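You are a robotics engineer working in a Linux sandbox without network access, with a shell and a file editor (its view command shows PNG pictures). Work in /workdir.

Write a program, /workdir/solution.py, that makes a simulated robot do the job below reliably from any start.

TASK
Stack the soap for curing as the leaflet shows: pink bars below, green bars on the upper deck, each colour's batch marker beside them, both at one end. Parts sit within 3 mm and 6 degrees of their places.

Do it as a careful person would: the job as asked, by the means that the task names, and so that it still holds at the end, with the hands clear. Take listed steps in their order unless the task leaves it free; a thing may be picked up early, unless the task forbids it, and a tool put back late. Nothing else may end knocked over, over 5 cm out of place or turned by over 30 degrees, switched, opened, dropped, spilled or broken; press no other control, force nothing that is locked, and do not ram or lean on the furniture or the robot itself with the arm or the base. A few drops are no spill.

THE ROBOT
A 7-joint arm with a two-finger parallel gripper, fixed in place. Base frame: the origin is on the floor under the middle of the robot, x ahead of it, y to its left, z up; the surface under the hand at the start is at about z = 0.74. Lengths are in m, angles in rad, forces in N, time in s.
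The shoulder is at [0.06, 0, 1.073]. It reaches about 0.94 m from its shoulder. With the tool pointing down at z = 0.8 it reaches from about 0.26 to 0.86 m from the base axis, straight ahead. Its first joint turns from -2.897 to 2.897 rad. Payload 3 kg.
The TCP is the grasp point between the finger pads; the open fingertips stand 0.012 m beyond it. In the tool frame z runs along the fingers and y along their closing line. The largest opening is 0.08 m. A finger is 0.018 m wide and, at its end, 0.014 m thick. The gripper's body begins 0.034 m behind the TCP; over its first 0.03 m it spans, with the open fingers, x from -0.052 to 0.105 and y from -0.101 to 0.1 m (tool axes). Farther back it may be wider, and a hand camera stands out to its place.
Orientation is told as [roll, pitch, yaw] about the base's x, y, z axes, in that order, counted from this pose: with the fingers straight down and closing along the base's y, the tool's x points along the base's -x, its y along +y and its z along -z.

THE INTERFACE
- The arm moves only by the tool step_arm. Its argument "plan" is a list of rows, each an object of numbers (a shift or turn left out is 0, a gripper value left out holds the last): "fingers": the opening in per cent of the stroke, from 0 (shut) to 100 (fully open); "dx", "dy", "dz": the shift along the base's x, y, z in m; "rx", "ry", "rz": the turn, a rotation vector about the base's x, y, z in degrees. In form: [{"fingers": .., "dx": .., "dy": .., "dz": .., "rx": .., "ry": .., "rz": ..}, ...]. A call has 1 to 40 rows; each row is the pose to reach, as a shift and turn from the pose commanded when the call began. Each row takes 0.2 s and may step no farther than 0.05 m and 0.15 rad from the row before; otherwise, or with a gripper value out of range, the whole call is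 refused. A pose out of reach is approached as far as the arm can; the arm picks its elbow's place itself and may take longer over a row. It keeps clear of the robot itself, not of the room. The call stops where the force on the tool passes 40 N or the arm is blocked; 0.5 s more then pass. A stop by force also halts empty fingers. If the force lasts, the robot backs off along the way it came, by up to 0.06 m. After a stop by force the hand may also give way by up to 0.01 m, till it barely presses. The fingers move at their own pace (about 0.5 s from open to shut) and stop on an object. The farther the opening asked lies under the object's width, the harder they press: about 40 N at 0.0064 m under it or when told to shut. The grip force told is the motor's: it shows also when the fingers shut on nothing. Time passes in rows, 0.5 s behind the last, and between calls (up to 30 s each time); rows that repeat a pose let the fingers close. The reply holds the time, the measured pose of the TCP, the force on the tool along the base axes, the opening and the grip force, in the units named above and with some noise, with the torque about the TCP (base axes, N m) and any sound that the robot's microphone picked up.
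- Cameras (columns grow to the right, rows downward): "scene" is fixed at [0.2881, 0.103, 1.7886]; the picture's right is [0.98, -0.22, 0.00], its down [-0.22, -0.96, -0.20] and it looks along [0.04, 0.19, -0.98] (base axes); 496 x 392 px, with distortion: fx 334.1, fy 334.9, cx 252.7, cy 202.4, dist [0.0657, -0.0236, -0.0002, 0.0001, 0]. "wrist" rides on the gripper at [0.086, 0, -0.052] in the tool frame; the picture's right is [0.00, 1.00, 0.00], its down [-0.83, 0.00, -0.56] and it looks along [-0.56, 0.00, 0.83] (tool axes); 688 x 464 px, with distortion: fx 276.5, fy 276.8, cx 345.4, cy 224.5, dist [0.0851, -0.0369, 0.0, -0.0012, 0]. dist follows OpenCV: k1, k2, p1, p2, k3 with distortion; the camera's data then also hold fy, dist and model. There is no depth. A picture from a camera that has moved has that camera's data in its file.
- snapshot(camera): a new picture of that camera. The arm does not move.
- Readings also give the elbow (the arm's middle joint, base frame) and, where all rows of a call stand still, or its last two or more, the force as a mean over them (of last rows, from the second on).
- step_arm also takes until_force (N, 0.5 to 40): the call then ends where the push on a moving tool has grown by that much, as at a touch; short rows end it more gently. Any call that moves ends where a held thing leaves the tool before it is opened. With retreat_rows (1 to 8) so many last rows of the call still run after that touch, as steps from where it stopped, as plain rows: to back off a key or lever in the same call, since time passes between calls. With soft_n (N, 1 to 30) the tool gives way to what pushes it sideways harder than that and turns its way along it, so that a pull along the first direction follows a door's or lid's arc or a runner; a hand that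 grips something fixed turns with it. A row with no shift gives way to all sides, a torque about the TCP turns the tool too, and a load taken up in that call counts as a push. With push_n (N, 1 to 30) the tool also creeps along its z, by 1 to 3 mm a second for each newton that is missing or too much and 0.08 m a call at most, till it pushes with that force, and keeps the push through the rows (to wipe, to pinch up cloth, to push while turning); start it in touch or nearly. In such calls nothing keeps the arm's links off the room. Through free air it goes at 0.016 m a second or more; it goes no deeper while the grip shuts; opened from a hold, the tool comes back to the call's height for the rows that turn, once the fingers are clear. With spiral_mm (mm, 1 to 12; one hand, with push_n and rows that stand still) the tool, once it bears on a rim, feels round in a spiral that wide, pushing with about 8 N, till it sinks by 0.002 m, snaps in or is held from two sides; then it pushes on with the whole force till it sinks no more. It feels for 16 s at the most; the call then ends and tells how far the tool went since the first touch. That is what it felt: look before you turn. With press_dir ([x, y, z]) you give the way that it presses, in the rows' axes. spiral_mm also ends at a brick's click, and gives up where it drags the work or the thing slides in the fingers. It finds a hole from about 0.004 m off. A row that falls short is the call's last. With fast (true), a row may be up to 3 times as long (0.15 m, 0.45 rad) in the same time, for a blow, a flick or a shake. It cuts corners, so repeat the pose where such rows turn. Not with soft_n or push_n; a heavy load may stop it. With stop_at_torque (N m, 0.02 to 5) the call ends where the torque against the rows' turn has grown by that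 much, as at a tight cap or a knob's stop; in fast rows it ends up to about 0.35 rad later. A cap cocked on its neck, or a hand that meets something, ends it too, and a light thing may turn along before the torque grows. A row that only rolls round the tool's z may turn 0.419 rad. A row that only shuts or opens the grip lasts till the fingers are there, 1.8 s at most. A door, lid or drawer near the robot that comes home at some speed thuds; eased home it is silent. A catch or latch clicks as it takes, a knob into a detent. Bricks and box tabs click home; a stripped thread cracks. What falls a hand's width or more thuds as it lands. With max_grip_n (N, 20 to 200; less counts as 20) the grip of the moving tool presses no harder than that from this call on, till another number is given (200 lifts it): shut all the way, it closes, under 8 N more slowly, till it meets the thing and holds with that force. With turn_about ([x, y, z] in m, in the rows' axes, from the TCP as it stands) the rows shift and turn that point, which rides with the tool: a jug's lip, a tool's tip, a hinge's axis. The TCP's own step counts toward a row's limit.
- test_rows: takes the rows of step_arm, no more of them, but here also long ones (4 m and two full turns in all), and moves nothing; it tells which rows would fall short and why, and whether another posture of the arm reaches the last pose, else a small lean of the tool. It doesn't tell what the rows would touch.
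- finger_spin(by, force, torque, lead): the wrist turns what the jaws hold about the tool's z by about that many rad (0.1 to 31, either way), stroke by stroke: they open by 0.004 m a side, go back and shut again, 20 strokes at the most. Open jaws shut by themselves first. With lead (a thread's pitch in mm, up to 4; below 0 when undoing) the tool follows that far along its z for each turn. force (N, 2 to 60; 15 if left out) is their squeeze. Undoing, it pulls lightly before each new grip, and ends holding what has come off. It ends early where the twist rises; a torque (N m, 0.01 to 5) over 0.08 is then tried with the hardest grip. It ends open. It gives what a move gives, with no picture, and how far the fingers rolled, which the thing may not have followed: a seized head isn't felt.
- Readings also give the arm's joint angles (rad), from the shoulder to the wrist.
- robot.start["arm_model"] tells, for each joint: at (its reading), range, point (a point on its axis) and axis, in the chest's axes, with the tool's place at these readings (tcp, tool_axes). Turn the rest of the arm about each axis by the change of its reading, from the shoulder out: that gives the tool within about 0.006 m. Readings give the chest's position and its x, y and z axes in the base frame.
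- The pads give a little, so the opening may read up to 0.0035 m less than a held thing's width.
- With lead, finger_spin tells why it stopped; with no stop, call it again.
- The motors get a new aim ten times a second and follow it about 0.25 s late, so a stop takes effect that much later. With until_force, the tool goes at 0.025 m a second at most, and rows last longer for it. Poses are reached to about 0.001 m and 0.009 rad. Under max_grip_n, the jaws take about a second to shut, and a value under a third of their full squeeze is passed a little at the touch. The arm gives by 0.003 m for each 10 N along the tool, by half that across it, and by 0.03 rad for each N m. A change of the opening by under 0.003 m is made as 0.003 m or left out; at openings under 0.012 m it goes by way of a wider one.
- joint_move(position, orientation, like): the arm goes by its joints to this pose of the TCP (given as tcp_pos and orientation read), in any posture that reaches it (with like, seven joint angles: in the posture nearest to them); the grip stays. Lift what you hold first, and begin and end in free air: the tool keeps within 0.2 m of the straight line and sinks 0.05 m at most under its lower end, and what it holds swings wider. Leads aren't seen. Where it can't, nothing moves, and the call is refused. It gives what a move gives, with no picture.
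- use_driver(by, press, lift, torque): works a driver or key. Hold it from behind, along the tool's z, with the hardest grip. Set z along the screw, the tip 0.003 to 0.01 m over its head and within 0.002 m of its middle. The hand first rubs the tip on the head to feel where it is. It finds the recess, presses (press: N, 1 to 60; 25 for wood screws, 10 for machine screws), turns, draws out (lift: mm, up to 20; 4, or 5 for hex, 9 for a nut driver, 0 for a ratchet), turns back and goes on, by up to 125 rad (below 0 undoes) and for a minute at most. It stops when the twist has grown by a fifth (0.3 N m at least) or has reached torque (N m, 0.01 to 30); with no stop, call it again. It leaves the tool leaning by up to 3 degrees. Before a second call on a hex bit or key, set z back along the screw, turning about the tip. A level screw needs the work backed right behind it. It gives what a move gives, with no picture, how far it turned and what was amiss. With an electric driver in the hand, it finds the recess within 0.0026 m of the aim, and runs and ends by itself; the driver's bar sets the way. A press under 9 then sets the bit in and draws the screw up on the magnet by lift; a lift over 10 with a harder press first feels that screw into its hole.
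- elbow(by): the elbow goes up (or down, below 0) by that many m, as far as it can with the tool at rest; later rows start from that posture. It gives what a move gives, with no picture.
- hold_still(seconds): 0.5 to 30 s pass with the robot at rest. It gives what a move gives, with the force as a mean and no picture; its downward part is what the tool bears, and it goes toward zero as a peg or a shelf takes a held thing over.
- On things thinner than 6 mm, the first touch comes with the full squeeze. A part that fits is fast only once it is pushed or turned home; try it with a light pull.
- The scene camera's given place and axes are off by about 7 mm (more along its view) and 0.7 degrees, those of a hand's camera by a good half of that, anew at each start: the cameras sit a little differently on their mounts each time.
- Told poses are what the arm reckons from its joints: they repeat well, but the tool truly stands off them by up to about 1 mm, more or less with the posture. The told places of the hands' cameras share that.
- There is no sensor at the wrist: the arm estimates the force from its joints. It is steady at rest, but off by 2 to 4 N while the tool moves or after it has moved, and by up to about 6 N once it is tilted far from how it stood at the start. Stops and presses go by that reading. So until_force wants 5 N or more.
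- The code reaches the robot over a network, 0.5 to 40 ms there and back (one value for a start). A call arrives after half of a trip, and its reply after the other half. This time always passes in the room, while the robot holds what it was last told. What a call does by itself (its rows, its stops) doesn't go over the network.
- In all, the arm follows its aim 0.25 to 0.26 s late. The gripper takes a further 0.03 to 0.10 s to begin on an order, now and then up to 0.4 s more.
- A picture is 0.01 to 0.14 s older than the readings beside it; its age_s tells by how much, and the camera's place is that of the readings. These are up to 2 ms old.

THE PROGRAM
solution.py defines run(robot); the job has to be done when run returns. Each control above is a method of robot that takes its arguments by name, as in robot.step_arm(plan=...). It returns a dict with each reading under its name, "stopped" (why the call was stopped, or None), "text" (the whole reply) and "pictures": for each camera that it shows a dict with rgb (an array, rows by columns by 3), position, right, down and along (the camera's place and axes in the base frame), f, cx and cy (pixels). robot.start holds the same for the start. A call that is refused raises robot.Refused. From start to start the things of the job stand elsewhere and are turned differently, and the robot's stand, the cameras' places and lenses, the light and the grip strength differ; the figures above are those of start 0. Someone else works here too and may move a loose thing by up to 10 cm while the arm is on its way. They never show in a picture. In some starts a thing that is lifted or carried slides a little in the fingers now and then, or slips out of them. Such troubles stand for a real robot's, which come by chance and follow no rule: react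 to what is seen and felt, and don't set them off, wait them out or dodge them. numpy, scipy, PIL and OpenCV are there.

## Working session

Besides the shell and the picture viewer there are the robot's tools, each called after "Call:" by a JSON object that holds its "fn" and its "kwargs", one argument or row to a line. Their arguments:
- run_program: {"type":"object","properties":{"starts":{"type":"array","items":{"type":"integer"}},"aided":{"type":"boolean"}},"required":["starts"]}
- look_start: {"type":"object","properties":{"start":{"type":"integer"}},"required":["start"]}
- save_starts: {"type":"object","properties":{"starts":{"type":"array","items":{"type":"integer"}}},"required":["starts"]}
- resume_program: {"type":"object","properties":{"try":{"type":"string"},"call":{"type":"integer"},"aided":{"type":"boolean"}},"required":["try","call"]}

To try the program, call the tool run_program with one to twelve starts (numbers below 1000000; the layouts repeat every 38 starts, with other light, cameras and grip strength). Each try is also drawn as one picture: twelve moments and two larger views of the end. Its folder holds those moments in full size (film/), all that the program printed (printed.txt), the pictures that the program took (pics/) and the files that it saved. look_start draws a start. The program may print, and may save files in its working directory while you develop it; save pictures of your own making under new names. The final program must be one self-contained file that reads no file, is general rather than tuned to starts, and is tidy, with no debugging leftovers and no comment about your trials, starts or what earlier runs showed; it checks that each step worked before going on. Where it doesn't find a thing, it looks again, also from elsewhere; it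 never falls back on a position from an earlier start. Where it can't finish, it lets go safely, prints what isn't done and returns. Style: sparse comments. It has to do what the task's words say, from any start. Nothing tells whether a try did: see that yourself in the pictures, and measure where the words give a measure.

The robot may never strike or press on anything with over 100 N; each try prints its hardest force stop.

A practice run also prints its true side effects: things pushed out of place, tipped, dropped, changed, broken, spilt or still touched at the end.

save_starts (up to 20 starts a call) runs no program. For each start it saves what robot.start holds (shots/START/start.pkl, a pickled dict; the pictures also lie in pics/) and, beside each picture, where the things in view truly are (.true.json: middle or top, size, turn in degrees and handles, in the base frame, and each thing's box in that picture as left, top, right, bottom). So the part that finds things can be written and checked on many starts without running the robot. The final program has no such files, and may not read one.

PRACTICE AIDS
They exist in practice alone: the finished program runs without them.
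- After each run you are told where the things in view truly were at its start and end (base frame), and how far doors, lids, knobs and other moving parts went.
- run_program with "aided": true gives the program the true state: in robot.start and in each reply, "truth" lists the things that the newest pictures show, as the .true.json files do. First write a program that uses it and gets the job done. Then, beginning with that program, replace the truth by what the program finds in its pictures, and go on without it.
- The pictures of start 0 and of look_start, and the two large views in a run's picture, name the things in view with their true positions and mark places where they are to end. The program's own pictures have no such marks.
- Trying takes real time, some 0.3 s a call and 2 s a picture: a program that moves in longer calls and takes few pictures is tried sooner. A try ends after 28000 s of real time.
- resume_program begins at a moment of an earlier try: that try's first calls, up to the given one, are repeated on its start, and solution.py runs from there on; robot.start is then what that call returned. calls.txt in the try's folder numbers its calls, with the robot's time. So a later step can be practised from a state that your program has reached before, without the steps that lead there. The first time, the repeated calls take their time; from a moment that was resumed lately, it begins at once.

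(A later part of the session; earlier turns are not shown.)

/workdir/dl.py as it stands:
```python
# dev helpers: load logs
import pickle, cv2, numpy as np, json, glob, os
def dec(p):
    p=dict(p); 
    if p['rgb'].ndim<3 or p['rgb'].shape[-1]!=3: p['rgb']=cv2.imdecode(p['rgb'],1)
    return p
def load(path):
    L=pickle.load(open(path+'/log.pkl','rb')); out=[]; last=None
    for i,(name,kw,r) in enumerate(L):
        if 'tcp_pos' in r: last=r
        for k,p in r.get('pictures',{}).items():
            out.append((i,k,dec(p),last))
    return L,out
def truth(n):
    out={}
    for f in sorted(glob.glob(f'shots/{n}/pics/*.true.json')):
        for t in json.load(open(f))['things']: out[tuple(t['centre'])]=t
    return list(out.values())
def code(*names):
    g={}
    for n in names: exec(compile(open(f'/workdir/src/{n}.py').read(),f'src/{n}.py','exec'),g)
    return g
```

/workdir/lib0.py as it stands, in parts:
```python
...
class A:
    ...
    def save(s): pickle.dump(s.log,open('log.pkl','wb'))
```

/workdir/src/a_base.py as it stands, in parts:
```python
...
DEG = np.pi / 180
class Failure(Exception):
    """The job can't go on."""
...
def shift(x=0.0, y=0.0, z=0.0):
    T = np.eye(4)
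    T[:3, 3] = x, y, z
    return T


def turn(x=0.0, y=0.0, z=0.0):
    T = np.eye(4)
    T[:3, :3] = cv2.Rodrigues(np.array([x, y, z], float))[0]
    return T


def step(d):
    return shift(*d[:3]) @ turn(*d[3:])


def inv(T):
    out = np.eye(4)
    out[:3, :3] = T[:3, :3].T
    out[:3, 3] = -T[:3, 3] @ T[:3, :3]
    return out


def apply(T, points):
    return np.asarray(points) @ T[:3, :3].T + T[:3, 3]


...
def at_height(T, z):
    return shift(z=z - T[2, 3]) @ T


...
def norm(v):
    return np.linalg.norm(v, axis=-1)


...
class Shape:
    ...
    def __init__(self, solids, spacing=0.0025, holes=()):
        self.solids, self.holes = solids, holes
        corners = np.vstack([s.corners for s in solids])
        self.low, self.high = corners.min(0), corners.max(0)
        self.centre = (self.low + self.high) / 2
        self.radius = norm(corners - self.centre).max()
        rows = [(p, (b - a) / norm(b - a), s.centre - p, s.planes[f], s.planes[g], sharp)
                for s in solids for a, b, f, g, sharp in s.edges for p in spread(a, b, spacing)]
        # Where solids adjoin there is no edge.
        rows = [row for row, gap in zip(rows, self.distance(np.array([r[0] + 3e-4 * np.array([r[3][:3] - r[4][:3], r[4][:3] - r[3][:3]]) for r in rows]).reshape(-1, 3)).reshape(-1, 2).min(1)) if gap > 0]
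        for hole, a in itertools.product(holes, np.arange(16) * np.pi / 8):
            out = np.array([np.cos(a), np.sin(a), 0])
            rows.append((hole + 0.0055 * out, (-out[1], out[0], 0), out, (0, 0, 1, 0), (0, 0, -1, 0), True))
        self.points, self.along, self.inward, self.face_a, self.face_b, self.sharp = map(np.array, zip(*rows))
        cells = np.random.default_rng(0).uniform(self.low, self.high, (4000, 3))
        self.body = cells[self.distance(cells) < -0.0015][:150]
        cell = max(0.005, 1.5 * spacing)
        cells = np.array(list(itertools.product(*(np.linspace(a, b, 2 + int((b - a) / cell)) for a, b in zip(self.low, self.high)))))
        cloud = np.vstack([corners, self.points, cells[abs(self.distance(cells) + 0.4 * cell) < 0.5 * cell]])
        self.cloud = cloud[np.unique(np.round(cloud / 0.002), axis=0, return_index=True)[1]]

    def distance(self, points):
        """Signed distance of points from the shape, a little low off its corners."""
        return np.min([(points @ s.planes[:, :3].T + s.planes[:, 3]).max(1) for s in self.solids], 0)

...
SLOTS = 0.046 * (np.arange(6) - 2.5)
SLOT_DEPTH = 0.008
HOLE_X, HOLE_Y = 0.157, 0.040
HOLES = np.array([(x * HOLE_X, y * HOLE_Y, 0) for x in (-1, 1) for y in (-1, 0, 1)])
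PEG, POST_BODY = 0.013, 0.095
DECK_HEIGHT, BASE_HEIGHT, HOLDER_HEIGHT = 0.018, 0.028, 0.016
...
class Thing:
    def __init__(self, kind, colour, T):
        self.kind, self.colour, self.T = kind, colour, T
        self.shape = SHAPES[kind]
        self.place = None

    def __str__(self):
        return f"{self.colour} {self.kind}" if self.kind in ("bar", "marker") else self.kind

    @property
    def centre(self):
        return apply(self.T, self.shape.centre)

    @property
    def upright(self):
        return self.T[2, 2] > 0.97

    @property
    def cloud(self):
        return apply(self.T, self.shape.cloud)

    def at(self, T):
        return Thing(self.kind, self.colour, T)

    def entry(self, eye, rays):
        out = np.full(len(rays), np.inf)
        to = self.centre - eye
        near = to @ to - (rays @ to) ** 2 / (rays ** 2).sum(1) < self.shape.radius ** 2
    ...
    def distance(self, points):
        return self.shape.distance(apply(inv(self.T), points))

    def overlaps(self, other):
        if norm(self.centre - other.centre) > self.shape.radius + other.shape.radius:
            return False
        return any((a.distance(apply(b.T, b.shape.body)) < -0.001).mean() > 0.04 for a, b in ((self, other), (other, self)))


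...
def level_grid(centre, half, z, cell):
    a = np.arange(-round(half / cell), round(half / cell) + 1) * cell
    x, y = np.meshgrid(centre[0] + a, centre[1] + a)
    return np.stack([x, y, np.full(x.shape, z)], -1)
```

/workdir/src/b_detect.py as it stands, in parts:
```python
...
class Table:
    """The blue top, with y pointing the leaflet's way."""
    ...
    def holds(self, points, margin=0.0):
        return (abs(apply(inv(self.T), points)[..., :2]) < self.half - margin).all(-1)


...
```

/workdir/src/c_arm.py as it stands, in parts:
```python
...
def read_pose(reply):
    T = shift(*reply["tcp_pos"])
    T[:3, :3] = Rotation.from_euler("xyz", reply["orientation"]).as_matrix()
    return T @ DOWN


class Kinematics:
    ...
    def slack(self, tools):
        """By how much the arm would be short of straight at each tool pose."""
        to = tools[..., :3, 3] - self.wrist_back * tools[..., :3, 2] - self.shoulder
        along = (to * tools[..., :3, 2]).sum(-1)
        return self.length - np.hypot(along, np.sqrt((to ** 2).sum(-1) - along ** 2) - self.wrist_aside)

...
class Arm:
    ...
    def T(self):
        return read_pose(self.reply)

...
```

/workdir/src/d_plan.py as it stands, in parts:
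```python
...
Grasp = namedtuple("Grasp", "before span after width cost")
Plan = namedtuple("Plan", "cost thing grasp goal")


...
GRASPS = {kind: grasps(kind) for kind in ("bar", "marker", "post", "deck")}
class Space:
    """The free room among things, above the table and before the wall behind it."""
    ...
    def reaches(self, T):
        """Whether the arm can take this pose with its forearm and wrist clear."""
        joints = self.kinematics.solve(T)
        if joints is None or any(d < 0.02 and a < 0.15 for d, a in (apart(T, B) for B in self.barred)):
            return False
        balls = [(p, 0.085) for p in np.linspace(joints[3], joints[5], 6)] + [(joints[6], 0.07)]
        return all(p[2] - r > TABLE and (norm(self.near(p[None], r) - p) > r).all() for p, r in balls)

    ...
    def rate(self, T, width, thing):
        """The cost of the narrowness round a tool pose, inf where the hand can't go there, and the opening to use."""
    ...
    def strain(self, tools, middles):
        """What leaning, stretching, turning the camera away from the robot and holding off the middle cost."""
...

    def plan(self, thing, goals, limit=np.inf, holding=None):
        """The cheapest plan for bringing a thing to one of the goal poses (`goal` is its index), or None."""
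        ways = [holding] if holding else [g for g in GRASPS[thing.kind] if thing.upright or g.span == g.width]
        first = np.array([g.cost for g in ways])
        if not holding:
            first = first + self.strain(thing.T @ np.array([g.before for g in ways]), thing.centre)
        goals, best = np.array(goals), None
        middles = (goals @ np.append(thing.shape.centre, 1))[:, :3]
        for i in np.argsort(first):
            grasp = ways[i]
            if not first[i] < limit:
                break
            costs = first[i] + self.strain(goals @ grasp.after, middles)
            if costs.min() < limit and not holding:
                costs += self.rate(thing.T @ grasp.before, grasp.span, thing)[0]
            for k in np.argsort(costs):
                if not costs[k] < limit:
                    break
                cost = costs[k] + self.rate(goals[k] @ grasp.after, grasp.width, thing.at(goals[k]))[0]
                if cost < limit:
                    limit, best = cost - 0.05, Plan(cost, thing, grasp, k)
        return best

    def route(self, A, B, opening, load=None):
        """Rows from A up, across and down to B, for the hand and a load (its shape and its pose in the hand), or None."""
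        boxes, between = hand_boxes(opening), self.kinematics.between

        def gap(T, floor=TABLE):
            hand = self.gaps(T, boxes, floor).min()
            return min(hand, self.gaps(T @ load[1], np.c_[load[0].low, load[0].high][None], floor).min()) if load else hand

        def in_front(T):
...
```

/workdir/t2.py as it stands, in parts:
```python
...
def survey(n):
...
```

View /workdir/v/a.png

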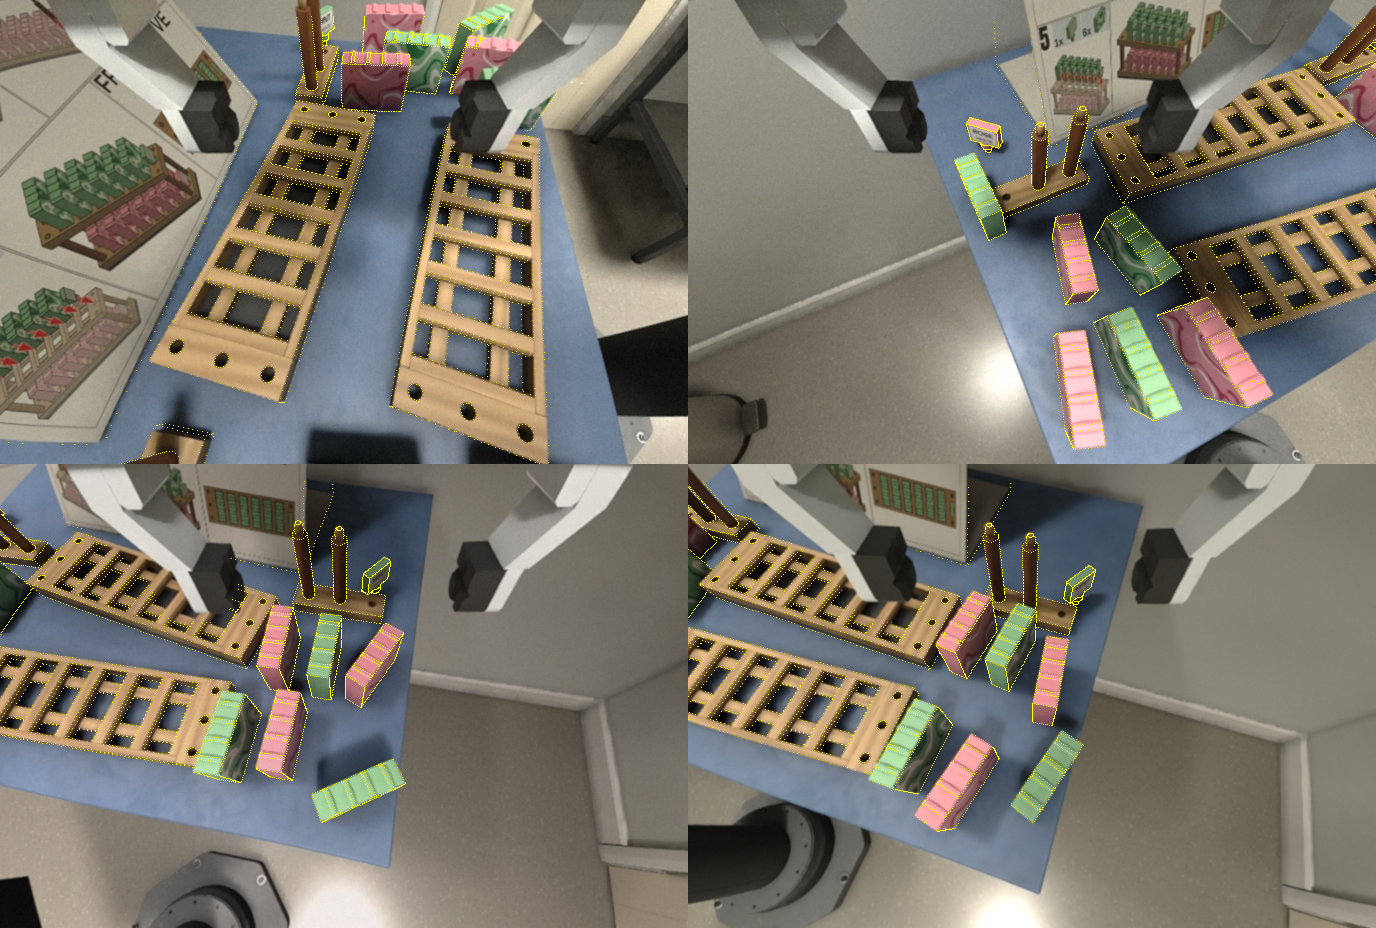

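```bash
cd /workdir; python - <<'E'
import re
p='src/d_plan.py'; s=open(p).read()
s=s.replace('''Plan = namedtuple("Plan", "cost thing grasp goal")
''','''

class Place:
    """Where a thing can stand: equally good poses on a support, into which it sinks by `depth`."""

    def __init__(self, support, pose, depth, yaws=(0, 180), wants=None):
        self.support, self.depth, self.wants = support, depth, wants
        self.poses = [pose @ turn(z=a * DEG) for a in yaws]

    @property
    def point(self):
        return (self.support.T @ self.poses[0])[:3, 3]


class Move(namedtuple("Move", "cost thing grasp place pose")):
    @property
    def goal(self):
        return self.place.support.T @ self.pose
''')
a=s.index('    def plan(self, thing, goals'); b=s.index('    def route(')
s=s[:a]+'''    def move(self, thing, places, limit=np.inf, holding=None):
        """The cheapest way of bringing a thing to one of the places, or None."""
        targets, best = [(place, pose) for place in places for pose in place.poses], None
        if not targets:
            return None
        ways = [holding] if holding else [g for g in GRASPS[thing.kind] if thing.upright or g.span == g.width]
        first = np.array([g.cost for g in ways], float)
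        if not holding:
            first += self.strain(thing.T @ np.array([g.before for g in ways]), thing.centre)
        goals = np.array([place.support.T @ pose for place, pose in targets])
        middles = (goals @ np.append(thing.shape.centre, 1))[:, :3]
        for i in np.argsort(first):
            grasp = ways[i]
            if not first[i] < limit:
                break
            costs = first[i] + self.strain(goals @ grasp.after, middles)
            if costs.min() < limit and not holding:
                costs += self.rate(thing.T @ grasp.before, grasp.span, thing)[0]
            for k in np.argsort(costs):
                if not costs[k] < limit:
                    break
                cost = costs[k] + self.rate(goals[k] @ grasp.after, grasp.width, thing.at(goals[k]))[0]
                if cost < limit:
                    limit, best = cost - 0.05, Move(cost, thing, grasp, *targets[k])
        return best

    def allows(self, move):
        grasp, thing = move.grasp, move.thing
        return self.rate(thing.T @ grasp.before, grasp.span, thing)[0] + self.rate(move.goal @ grasp.after, grasp.width, thing.at(move.goal))[0] < np.inf

'''+s[b:]
open(p,'w').write(s)

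p='src/a_base.py'; s=open(p).read()
s=s.replace('''        self.place = None

    def __str__''','''        self.place = self.pose = None

    def __str__''')
s=s.replace('''    def at(self, T):
        return Thing(self.kind, self.colour, T)
''','''    @property
    def sort(self):
        return self.kind, self.colour

    @property
    def done(self):
        return self.place is not None and self.place.wants == self.sort

    def at(self, T):
        return Thing(self.kind, self.colour, T)
''')
open(p,'w').write(s)
E
cat > src/e_order.py <<'E'


# ---------------------------------------------------------------- choosing the next move

ALL_ROUND = range(0, 360, 30)


class Planner:
    def __init__(self, things, table, kinematics):
        self.things, self.table, self.kinematics, self.barred = things, table, kinematics, []
        self.base, self.deck = (next(t for t in things if t.kind == kind) for kind in ("base", "deck"))

        def level(rack, colour):
            return ([Place(rack, shift(HOLE_X, 0, -PEG), PEG, wants=("marker", colour))]
                    + [Place(rack, shift(x, 0, -SLOT_DEPTH), SLOT_DEPTH, wants=("bar", colour)) for x in SLOTS[::-1]])

        posts = [Place(self.base, shift(x, y, -PEG), PEG, ALL_ROUND, ("post", "brown"))
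                 for y in (HOLE_Y, -HOLE_Y) for x in (-HOLE_X, HOLE_X)]
        top = Place(self.base, shift(z=POST_BODY + DECK_HEIGHT), PEG, wants=("deck", "wood"))
        self.steps = [level(self.base, "pink"), posts, [top], level(self.deck, "green")]

    def missing(self):
        """The places that are still empty, step by step."""
        return [[p for p in places if not any(t.place is p for t in self.things)] for places in self.steps]

    def space(self, world, *without):
        return Space([t for t in world if t not in without], self.table, self.kinematics, self.barred)

    def direct(self, world, thing, places, limit=np.inf):
        return self.space(world, thing).move(thing, places, limit)

    def parking(self, world, thing):
        """Places where a thing can wait: spare holes, or the roomiest spots on the table."""
        others = [t for t in world if t is not thing]
        if thing.kind in ("marker", "post"):
            places = [Place(t, shift(x, 0, HOLDER_HEIGHT - PEG), PEG, ALL_ROUND) for t in world if t.kind == "holder" for x in (-0.048, 0, 0.048)]
            racks = [self.deck] if (thing.colour == "green") == self.deck.done else []
            racks += [self.base] if thing.colour == "pink" else []
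            places += [Place(t, shift(*hole) @ shift(z=-PEG), PEG, ALL_ROUND) for t in racks if t in world for hole in HOLES]
            return [p for p in places if all(t.distance(p.point[None] + (0, 0, 0.025)) > 0.012 for t in others + [thing])]
        if thing.kind != "bar":
            return []
        local = level_grid((0, 0), 0.4, 0, 0.02).reshape(-1, 3)
        points = apply(self.table.T, local)
        room = np.min([t.distance(points + (0, 0, 0.01)) for t in others], 0).clip(0, 0.11)
        room -= 0.3 * np.maximum(0, abs(norm(points[:, :2] - self.kinematics.shoulder[:2]) - 0.52) - 0.14)
        room[~self.table.holds(points, 0.05)] = 0
        places = []
        while room.max() > 0.03 and len(places) < 12:
            k = room.argmax()
            room[norm(points - points[k]) < 0.05] = 0
            place = Place(self.table, shift(*local[k]), 0, range(0, 360, 45))
            if abs(thing.T[2, 0]) > 0.5:
                place.poses = [T @ turn(y=a) @ shift(0, 0.033, 0) @ inv(shift(0, 0.033, 0)) for T in place.poses for a in (0,)]
            place.poses = [T for T in place.poses if self.clearance(thing.at(self.table.T @ T), others) > 0.012]
            places += [place] if place.poses else []
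        return places

    @staticmethod
    def clearance(thing, others):
        return min(thing.distance(t.cloud).min() for t in others if norm(t.centre - thing.centre) < t.shape.radius + 0.1 or t.kind == "leaflet")

    def park(self, world, thing, suits):
        """The cheapest move to a waiting place at which the thing suits a test, or None."""
        places = self.parking(world, thing)
        space = self.space(world, thing)
        for _ in range(8):
            move = space.move(thing, places)
            if move is None or suits(thing.at(move.goal)):
                return move
            places.remove(move.place)
        return None

    def start(self, world, thing, place):
        """The first move of bringing a thing to a place, with a stop on the way if need be."""
        rest = [t for t in world if t is not thing]
        return self.direct(world, thing, [place]) or self.park(world, thing, lambda t: self.direct(rest, t, [place]))

    def make_way(self, thing, place):
        """A move that takes something out of the way of a thing."""
        loose = [t for t in self.things if t.kind in ("bar", "marker", "post") and t is not thing and not t.done
                 and min(norm(t.centre - thing.centre), norm(t.centre - place.point)) < 0.3]
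        world = [t for t in self.things if t not in loose]
        move, blockers = self.start(world, thing, place), []
        if move is None:
            return None
        for t in sorted(loose, key=lambda t: -norm(t.centre - thing.centre)):
            other = move if self.space(world + [t], thing).allows(move) else self.start(world + [t], thing, place)
            if other:
                move, world = other, world + [t]
            else:
                blockers.append(t)
        for t in blockers:
            aside = self.park(self.things, t, lambda t: norm(t.T[:3, 3] - move.place.point) > 0.02 and self.space(world + [t], thing).allows(move))
            if aside:
                return aside
        return None

    def look_ahead(self):
        """A move that saves a green thing from ending out of reach beside the finished rack."""
        deck = self.deck.at(self.base.T @ self.steps[2][0].poses[0])
        rack = [deck] + [Thing("post", "brown", self.base.T @ p.poses[0]) for p in self.steps[1]]
        future = rack + [t for t in self.things if t.kind not in ("post", "deck")]
        goals = {"marker": [Place(deck, self.steps[3][0].poses[0], PEG)], "bar": [Place(deck, self.steps[3][3].poses[0], SLOT_DEPTH)]}
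        left = [t for t in future if t.colour == "green"]
        while easy := [t for t in left if self.direct(future, t, goals[t.kind], 4 if t.kind == "bar" else np.inf)]:
            left, future = ([t for t in ts if t not in easy] for ts in (left, future))
        for thing in left:
            rest = [t for t in future if t is not thing]
            move = self.park(self.things, thing, lambda t: self.direct(rest, t, goals[t.kind], 4))
            if move:
                return move
        return None

    def next_move(self):
        number, places = next((k, places) for k, places in enumerate(self.missing()) if places)
        move = self.look_ahead() if number in (1, 2) else None
        if move:
            return move
        errands = [(place, [t for t in self.things if t.sort == place.wants and not t.done])
                   for k, place in enumerate(places) if place.wants not in [p.wants for p in places[:k]]]
        for place, things in errands:
            for thing in things:
                move = self.direct(self.things, thing, [place], move.cost - 0.05 if move else np.inf) or move
            if move:
                return move
        for way in (lambda *errand: self.start(self.things, *errand), self.make_way):
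            for place, things in errands[::-1]:
                for thing in things:
                    if move := way(thing, place):
                        return move
        raise Failure(f"there is no room or reach for moving the {errands[0][1][0]}")
E
cat > t7.py <<'E'
import sys,time
from dl import *
globals().update(code('a_base','b_find','b_fit','b_detect','c_arm','d_plan','e_order'))
import t2
for n in map(int,sys.argv[1:]):
    L,P=load(f'runs/007_start{n}'); kin=Kinematics(L[0][2])
    W=[Thing(*w) for w in pickle.load(open(f'/tmp/world{n}.pkl','rb'))]; base,deck,lf=W[:3]
    if not os.path.exists(f'/tmp/table{n}.npy'): np.save(f'/tmp/table{n}.npy',Table(t2.survey(n)[0],lf).T)
    table=Table.__new__(Table); table.T=np.load(f'/tmp/table{n}.npy')
    pl=Planner(W,table,kin); out=[]; T0=time.time(); A=read_pose(L[-2][2]); rows=0
    while any(pl.missing()) and len(out)<40:
        t0=time.time()
        try: m=pl.next_move()
        except Failure as e: out.append(str(e)); break
        t=m.thing; G=m.grasp; dt=time.time()-t0
        ln=lambda T:round(np.degrees(np.arccos(min(1,-T[2,2]))))
        B=at_height(t.T@G.before,max((t.T@G.before)[2,3]+0.05,0.835)); sp=pl.space(W,t)
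        r1=pl.space(W).route(A,B,sp.rate(t.T@G.before,G.span,t)[1]); C=shift(z=m.place.depth+0.02)@m.goal@G.after
        r2=sp.route(shift(z=0.02)@t.T@G.after,C,G.width,(t.shape,inv(G.after))); A=shift(z=0.05)@m.goal@G.after
        l=(ln(t.T@G.before),ln(m.goal@G.after))
        out.append((t.colour[0] if t.kind in('bar','marker') else '')+f'{t.kind[0].upper()}{m.cost:.1f}'+(f'/{l[0]},{l[1]}' if sum(l)>2 else '')+('' if m.place.wants else '>'+getattr(m.place.support,'kind','table'))+('' if r1 else '!1')+('' if r2 else '!2')+(f'({dt:.0f}s)' if dt>4 else '')); rows+=len(r1 or [])+len(r2 or [])
        t.T=m.goal; t.place=m.place
    print(n,*out,'%.0fs'%(time.time()-T0),rows,flush=True)
E
(timeout 550 python t7.py 2 3 5 7 9 0 > /tmp/o1 2>&1 &) ; timeout 550 python t7.py 13 14 17 18 6 10 > /tmp/o2 2>&1; sleep 5; cat /tmp/o1 /tmp/o2
```

```text
2 pM2.5 pB0.8 pB1.9 pB2.1 pB2.0 pB2.2 pB2.4 P0.0 P0.0 P0.0 P0.0 D1.7 gM0.2 gB0.8 gB2.0 gB2.0 gB2.1 gB2.1 gB2.7 10s 597
3 pB0.0 pB1.9 pB2.1 pB2.2 pB3.4 pB3.4 P0.0>deck(6s) pM3.8/25,25 gB1.2/15,15>table P0.0 P0.0 P0.0 P0.0 D1.7 gM3.3/30,30 gB0.8 gB1.9 gB1.9 gB1.9 gB2.0 gB2.0 23s 615
5 pM3.5/20,20!2 pB1.5/15,15 pB1.9 pB2.0 pB2.4 pB2.4 pB4.3 P0.0 P0.0 P0.0 P0.0 D1.7 gM0.2 gB0.8 gB2.0 gB2.0 gB2.0 gB2.1 gB4.0/15,15 10s 550
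7 pM1.7/20,20 pB0.8 pB1.9 pB2.0 pB2.0 pB2.4 pB2.7 P0.0 P0.0 P0.0 P0.1 D1.7 gM0.2 gB0.8 gB2.0 gB1.9 gB2.0 gB3.5 gB4.0/15,15 10s 539
9 pM1.9/10,10 pB0.8 pB2.0 pB2.0 pB2.1 pB2.3 pB3.5 gB0.1>table P0.0 P0.1 P0.0 P0.5/15,15 D1.8 gB0.0 gB2.0 gB2.0 gB2.0 gB2.3 gB4.0/15,15 there is no room or reach for moving the green marker 22s 557
13 pM0.5 pB0.9 pB2.1 pB2.2 pB3.0 pB3.1 pB3.6 P0.0 P0.0 P0.0 P0.0 D1.7 gM3.5/20,20!2 gB0.8 gB2.0 gB1.9 gB2.0 gB2.4 gB4.0/15,15 12s 542
14 pM0.6/10,10 pB0.8 pB2.0 pB1.9 pB2.0 pB2.7 pB3.5 P0.0 P0.0 P0.0 P0.0 D1.7 gM0.2 gB0.8 gB2.0 gB2.0 gB2.0 gB4.0/15,15 gB3.4/30,30>table gB1.9 11s 570
17 pM0.8 pB0.8 pB2.0 pB2.1 pB2.2 pB3.4 pB4.4 gB1.6>table P0.0 P0.0 P0.1 P0.0 D1.7 gM0.6 gB0.8 gB2.0 gB2.0 gB2.0 gB2.1 gB4.2/15,15 9s 659
18 pM1.1 pB0.8 pB1.9 pB2.1 pB2.2 pB2.3 pB4.5 P0.0 P0.0 P0.1 P0.0 D1.7 gM0.1 gB0.8 gB2.0 gB2.0 gB2.0 gB2.1 gB3.5 9s 577
6 pB0.0 pB1.9 pB2.0 pB2.0 pB2.0 pB2.9 P0.0>deck(4s) gB0.5/15,15>table pM6.9/30,30>deck!2(8s) pM0.6/10,10 P0.0 P0.0 P0.0 P0.1 D1.7 gM0.3 gB0.8 gB1.9 gB1.9 gB2.0 gB2.0 gB2.1 28s 657
10 pB0.0 pB1.9 pB1.9 pB2.1 pB2.1 pB2.9 pM11.4/47,45>deck!2 pM0.6/10,10 P0.0 P0.0 P0.1 P0.0 D1.7 gM1.6/25,25 gB0.8 gB1.9 gB2.0 gB2.0 gB2.2 gB3.9/15,15 11s 621
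```

```bash
cd /workdir; sleep 60; cat /tmp/o1 | tail -2; cat > t12.py <<'E'
import sys,time
from dl import *
globals().update(code('a_base','b_find','b_fit','b_detect','c_arm','d_plan','e_order'))
n=int(sys.argv[1]); col=sys.argv[2]
L,P=load(f'runs/007_start{n}'); kin=Kinematics(L[0][2])
W=[Thing(*w) for w in pickle.load(open(f'/tmp/world{n}.pkl','rb'))]; base,deck,lf=W[:3]
table=Table.__new__(Table); table.T=np.load(f'/tmp/table{n}.npy')
m=[t for t in W if t.sort==('marker',col)][0]
for name,w in (('none',[lf]),('fixed',[t for t in W if t.kind in('leaflet','holder','base','deck')]),('+posts',[t for t in W if t.kind in('leaflet','holder','base','deck','post')])):
    sp=Space(w,table,kin); gs=GRASPS['marker']
    c=np.array([g.cost for g in gs])+sp.strain(m.T@np.array([g.before for g in gs]),m.centre)
    out=[];nr=0
    for i in np.argsort(c):
        if c[i]==np.inf: break
        T=m.T@gs[i].before; room=sp.room(T,gs[i].span,m)[0]
        if room>=TIGHT:
            nr+=1
            if sp.reaches(T): out.append((round(c[i],1),round(room*1000),round(np.degrees(np.arccos(-T[2,2]))),round(gs[i].width*1000),round(kin.slack(T)*1000,1)))
    print(name,np.isfinite(c).sum(),nr,len(out),[tuple(map(float,o)) for o in out[:6]])
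E
python t12.py 9 green
```

```text
9 pM1.9/10,10 pB0.8 pB2.0 pB2.0 pB2.1 pB2.3 pB3.5 gB0.1>table P0.0 P0.1 P0.0 P0.5/15,15 D1.8 gB0.0 gB2.0 gB2.0 gB2.0 gB2.3 gB4.0/15,15 there is no room or reach for moving the green marker 22s 557
0 pB0.0 pB2.0 pB2.0 pB2.4 pB3.1 pB3.4 gB0.2>table(8s) P0.0>deck(7s) gB0.1>table(7s) pM9.7/25,70>holder pM3.2/20,20 P0.0 P0.0 P0.0 P0.0 D1.7 gM0.4 gB0.8 gB2.0 gB2.0 gB2.0 gB2.2 gB2.7 39s 698
none 198 135 126 [(2.4, 11.0, 35.0, 12.0, 6.5), (2.4, 11.0, 35.0, 12.0, 14.0), (2.5, 11.0, 30.0, 12.0, 6.9), (3.3, 11.0, 40.0, 12.0, 11.8), (3.3, 11.0, 35.0, 12.0, 6.5), (3.3, 11.0, 35.0, 12.0, 14.0)]
fixed 198 128 119 [(2.4, 11.0, 35.0, 12.0, 6.5), (2.4, 11.0, 35.0, 12.0, 14.0), (2.5, 11.0, 30.0, 12.0, 6.9), (3.3, 11.0, 40.0, 12.0, 11.8), (3.3, 11.0, 35.0, 12.0, 6.5), (3.3, 11.0, 35.0, 12.0, 14.0)]
+posts 198 0 0 []
```

```bash
cd /workdir; python - <<'E'
p='src/a_base.py'; s=open(p).read()
s=s.replace('''        self.centre = (self.low + self.high) / 2
''','''        self.boxes = np.array([np.c_[s.corners.min(0), s.corners.max(0)] for s in solids])
        self.centre = (self.low + self.high) / 2
''')
open(p,'w').write(s)
p='src/d_plan.py'; s=open(p).read()
s=s.replace("np.c_[load[0].low, load[0].high][None]","load[0].boxes")
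open(p,'w').write(s)
p='src/e_order.py'; s=open(p).read()
a=s.index('    def parking('); b=s.index('    def next_move(')
s=s[:a]+'''    def parking(self, thing):
        """Places where a thing can wait: spare holes, or the roomiest spots on the table."""
        others = [t for t in self.things if t is not thing]
        if thing.kind in ("marker", "post"):
            racks = [self.deck] * ((thing.colour == "green") == self.deck.done) + [self.base] * (thing.colour == "pink")
            holes = [(t, hole) for t in racks for hole in HOLES]
            holes += [(t, (x, 0, HOLDER_HEIGHT)) for t in others if t.kind == "holder" for x in (-0.048, 0, 0.048)]
            places = [Place(t, shift(x, y, z - PEG), PEG, ALL_ROUND) for t, (x, y, z) in holes]
            return [p for p in places if all(t.distance(p.point[None] + (0, 0, 0.025)) > 0.01 for t in self.things)]
        if thing.kind != "bar":
            return []
        local = level_grid((0, 0), 0.4, 0, 0.02).reshape(-1, 3)
        points, cloud = apply(self.table.T, local), np.vstack([t.cloud for t in others])
        room = np.min([t.distance(points + (0, 0, 0.01)) for t in others], 0).clip(0, 0.11)
        room -= 0.3 * np.maximum(0, abs(norm(points[:, :2] - self.kinematics.shoulder[:2]) - 0.52) - 0.14)
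        room[~self.table.holds(points, 0.05)] = 0
        stances = [shift()] if abs(thing.T[2, 0]) < 0.5 else [shift(z=0.044) @ turn(x=s * 90 * DEG) @ shift(z=-0.033) for s in (-1, 1)]
        places = []
        while room.max() > 0.03 and len(places) < 12:
            k = room.argmax()
            room[norm(points - points[k]) < 0.05] = 0
            place = Place(self.table, shift(*local[k]), 0, range(0, 360, 45))
            near = cloud[norm(cloud - points[k]) < 0.12]
            place.poses = [T @ S for T in place.poses for S in stances if thing.at(self.table.T @ T @ S).distance(near).min(initial=1) > 0.012]
            places += [place] if place.poses else []
        return places

    def park(self, world, thing, suits):
        """The cheapest move to a waiting place at which the thing passes a test, or None."""
        places, space = self.parking(thing), self.space(world, thing)
        for _ in range(8):
            move = space.move(thing, places)
            if move is None or suits(thing.at(move.goal)):
                return move
            places.remove(move.place)
        return None

    def start(self, world, thing, place):
        """The first move of bringing a thing to a place, with a stop on the way if need be."""
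        rest = [t for t in world if t is not thing]
        return self.direct(world, thing, [place]) or self.park(world, thing, lambda t: self.direct(rest, t, [place]))

    def make_way(self, thing, start):
        """A move that takes away something that keeps `start`, a function of the world, from finding a move."""
        loose = [t for t in self.things if t.kind in ("bar", "marker", "post") and t is not thing and not t.done]
        world = [t for t in self.things if t not in loose]
        move, blockers = start(world), []
        if move is None:
            return None
        for t in sorted(loose, key=lambda t: -norm(t.centre - thing.centre)):
            other = move if self.space(world + [t], thing).allows(move) else start(world + [t])
            if other:
                move, world = other, world + [t]
            else:
                blockers.append(t)

        def aside(t):
            return not t.overlaps(thing.at(move.goal)) and self.space(world + [t], thing).allows(move)

        return next(filter(None, (self.park(self.things, t, aside) for t in blockers)), None)

    def look_ahead(self):
        """A move that saves a green thing from ending out of reach beside the finished rack."""
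        deck = self.deck.at(self.base.T @ self.steps[2][0].poses[0])
        future = [deck] + [Thing("post", "brown", self.base.T @ p.poses[0]) for p in self.steps[1]]
        future += [t for t in self.things if t.kind not in ("post", "deck")]

        def easy(thing, world):
            place, limit = (self.steps[3][3], 3.8) if thing.kind == "bar" else (self.steps[3][0], 7)
            return self.direct(world, thing, [Place(deck, place.poses[0], place.depth)], limit)

        while gone := [t for t in future if t.colour == "green" and easy(t, future)]:
            future = [t for t in future if t not in gone]
        for thing in [t for t in future if t.colour == "green"]:
            def start(world):
                return self.park(world, thing, lambda t: easy(t, [other for other in future if other is not thing]))

            if move := start(self.things) or self.make_way(thing, start):
                return move
        return None

'''+s[b:]
s=s.replace('''        for way in (lambda *errand: self.start(self.things, *errand), self.make_way):
            for place, things in errands[::-1]:
                for thing in things:
                    if move := way(thing, place):
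                        return move
''','''        pairs = [(thing, place) for place, things in errands[::-1] for thing in things]
        for thing, place in pairs:
            if move := self.start(self.things, thing, place):
                return move
        for thing, place in pairs:
            if move := self.make_way(thing, lambda world: self.start(world, thing, place)):
                return move
''')
open(p,'w').write(s)
E
(timeout 550 python t7.py 2 3 5 7 9 0 > /tmp/o1 2>&1 &) ; timeout 550 python t7.py 13 14 17 18 6 10 > /tmp/o2 2>&1; sleep 45; cat /tmp/o1 /tmp/o2
```

```text
2 pM2.5 pB0.8 pB1.9 pB2.1 pB2.0 pB2.2 pB2.4 P0.0 P0.0 P0.0 P0.0 D1.7 gM0.2 gB0.8 gB2.0 gB2.0 gB2.1 gB2.1 gB2.7 11s 597
3 pB0.0 pB1.9 pB2.1 pB2.2 pB3.4 pB3.4 P0.0>deck(6s) pM3.8/25,25 gB1.2/15,15>table P0.0 P0.0 P0.0 P0.0 D1.7 gM3.3/30,30 gB0.8 gB1.9 gB1.9 gB1.9 gB2.0 gB2.0 25s 614
5 pM3.5/20,20!2 pB1.5/15,15 pB1.9 pB2.0 pB2.4 pB2.4 pB4.3 P0.0 P0.0 P0.0 P0.0 D1.7 gM0.2 gB0.8 gB2.0 gB2.0 gB2.0 gB2.1 gB4.0/15,15 11s 549
7 pM1.7/20,20 pB0.8 pB1.9 pB2.0 pB2.0 pB2.4 pB2.7 P0.0 P0.0 P0.0 P0.1 D1.7 gM0.2 gB0.8 gB2.0 gB1.9 gB2.0 gB3.5 gB4.0/15,15 12s 538
9 pM1.9/10,10 pB0.8 pB2.0 pB2.0 pB2.1 pB2.3 pB3.5 P0.0>deck P0.5/15,15>deck gM6.9/30,30>holder gB0.1>table P0.0 P0.0 P0.1 P0.0 D1.8 gM1.6/10,10 gB0.8 gB2.0 gB2.0 gB2.0 gB2.3 gB4.0/15,15 15s 702
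0 pB0.0 pB2.0 pB2.0 pB2.4 pB3.1 pB3.4 gB0.2>table(9s) P0.0>deck(8s) gB0.1>table(7s) pM9.7/25,70>holder pM3.2/20,20 P0.0 P0.0 P0.0 P0.0 D1.7 gM0.4 gB0.8 gB2.0 gB2.0 gB2.0 gB2.2 gB2.7 41s 698
13 pM0.5 pB0.9 pB2.1 pB2.2 pB3.0 pB3.1 pB3.6 P0.0 P0.0 P0.0 P0.0 D1.7 gM3.5/20,20!2 gB0.8 gB2.0 gB1.9 gB2.0 gB2.4 gB4.0/15,15 14s 542
14 pM0.6/10,10 pB0.8 pB2.0 pB1.9 pB2.0 pB2.7 pB3.5 P0.0 P0.0 P0.0 P0.0 D1.7 gM0.2 gB0.8 gB2.0 gB2.0 gB2.0 gB4.0/15,15 gB3.4/30,30>table gB1.9 12s 570
17 pM0.8 pB0.8 pB2.0 pB2.1 pB2.2 pB3.4 pB4.4 gB1.6>table P0.0 P0.0 P0.1 P0.0 D1.7 gM0.6 gB0.8 gB2.0 gB2.0 gB2.0 gB2.1 gB4.2/15,15 9s 659
18 pM1.1 pB0.8 pB1.9 pB2.1 pB2.2 pB2.3 pB4.5 P0.0 P0.0 P0.1 P0.0 D1.7 gM0.1 gB0.8 gB2.0 gB2.0 gB2.0 gB2.1 gB3.5 9s 576
6 pB0.0 pB1.9 pB2.0 pB2.0 pB2.0 pB2.9 P0.0>deck(5s) gB0.5/15,15>table pM6.9/30,30>deck!2(9s) pM0.6/10,10 P0.0 P0.0 P0.0 P0.1 D1.7 gM0.3 gB0.8 gB1.9 gB1.9 gB2.0 gB2.0 gB2.1 32s 656
10 pB0.0 pB1.9 pB1.9 pB2.1 pB2.1 pB2.9 pM11.4/47,45>deck!2 pM0.6/10,10 P0.0 P0.0 P0.1 P0.0 D1.7 gM1.6/25,25 gB0.8 gB1.9 gB2.0 gB2.0 gB2.2 gB3.9/15,15 12s 620
```

```bash
cd /workdir; sed -i 's/r2=sp.route(shift(z=0.02)@t.T@G.after,/r2=sp.route(shift(z=0.02)@t.T@G.before,/' t7.py; (timeout 550 python t7.py 5 6 > /tmp/o1 2>&1 &) ; timeout 550 python t7.py 13 10 > /tmp/o2 2>&1; sleep 20; cat /tmp/o1 /tmp/o2; python - <<'E'
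import pickle
L=pickle.load(open('/workdir/runs/006_start4/log.pkl','rb'))
print(type(L[3]), len(L))
seen=set()
for e in L:
    r=e[2] if isinstance(e,tuple) else e
    s=r.get('stopped')
    if s and s[:30] not in seen: seen.add(s[:30]); print(r['text'][:900]); print(list(r.keys()))
E
```

```text
5 pM3.5/20,20 pB1.5/15,15 pB1.9 pB2.0 pB2.4 pB2.4 pB4.3 P0.0 P0.0 P0.0 P0.0 D1.7 gM0.2 gB0.8 gB2.0 gB2.0 gB2.0 gB2.1 gB4.0/15,15 10s 573
6 pB0.0 pB1.9 pB2.0 pB2.0 pB2.0 pB2.9 P0.0>deck(5s) gB0.5/15,15>table pM6.9/30,30>deck(9s) pM0.6/10,10 P0.0 P0.0 P0.0 P0.1 D1.7 gM0.3 gB0.8 gB1.9 gB1.9 gB2.0 gB2.0 gB2.1 31s 675
13 pM0.5 pB0.9 pB2.1 pB2.2 pB3.0 pB3.1 pB3.6 P0.0 P0.0 P0.0 P0.0 D1.7 gM3.5/20,20 gB0.8 gB2.0 gB1.9 gB2.0 gB2.4 gB4.0/15,15 14s 560
10 pB0.0 pB1.9 pB1.9 pB2.1 pB2.1 pB2.9 pM11.4/47,45>deck pM0.6/10,10 P0.0 P0.0 P0.1 P0.0 D1.7 gM1.6/25,25 gB0.8 gB1.9 gB2.0 gB2.0 gB2.2 gB3.9/15,15 12s 655
<class 'dict'> 72
```

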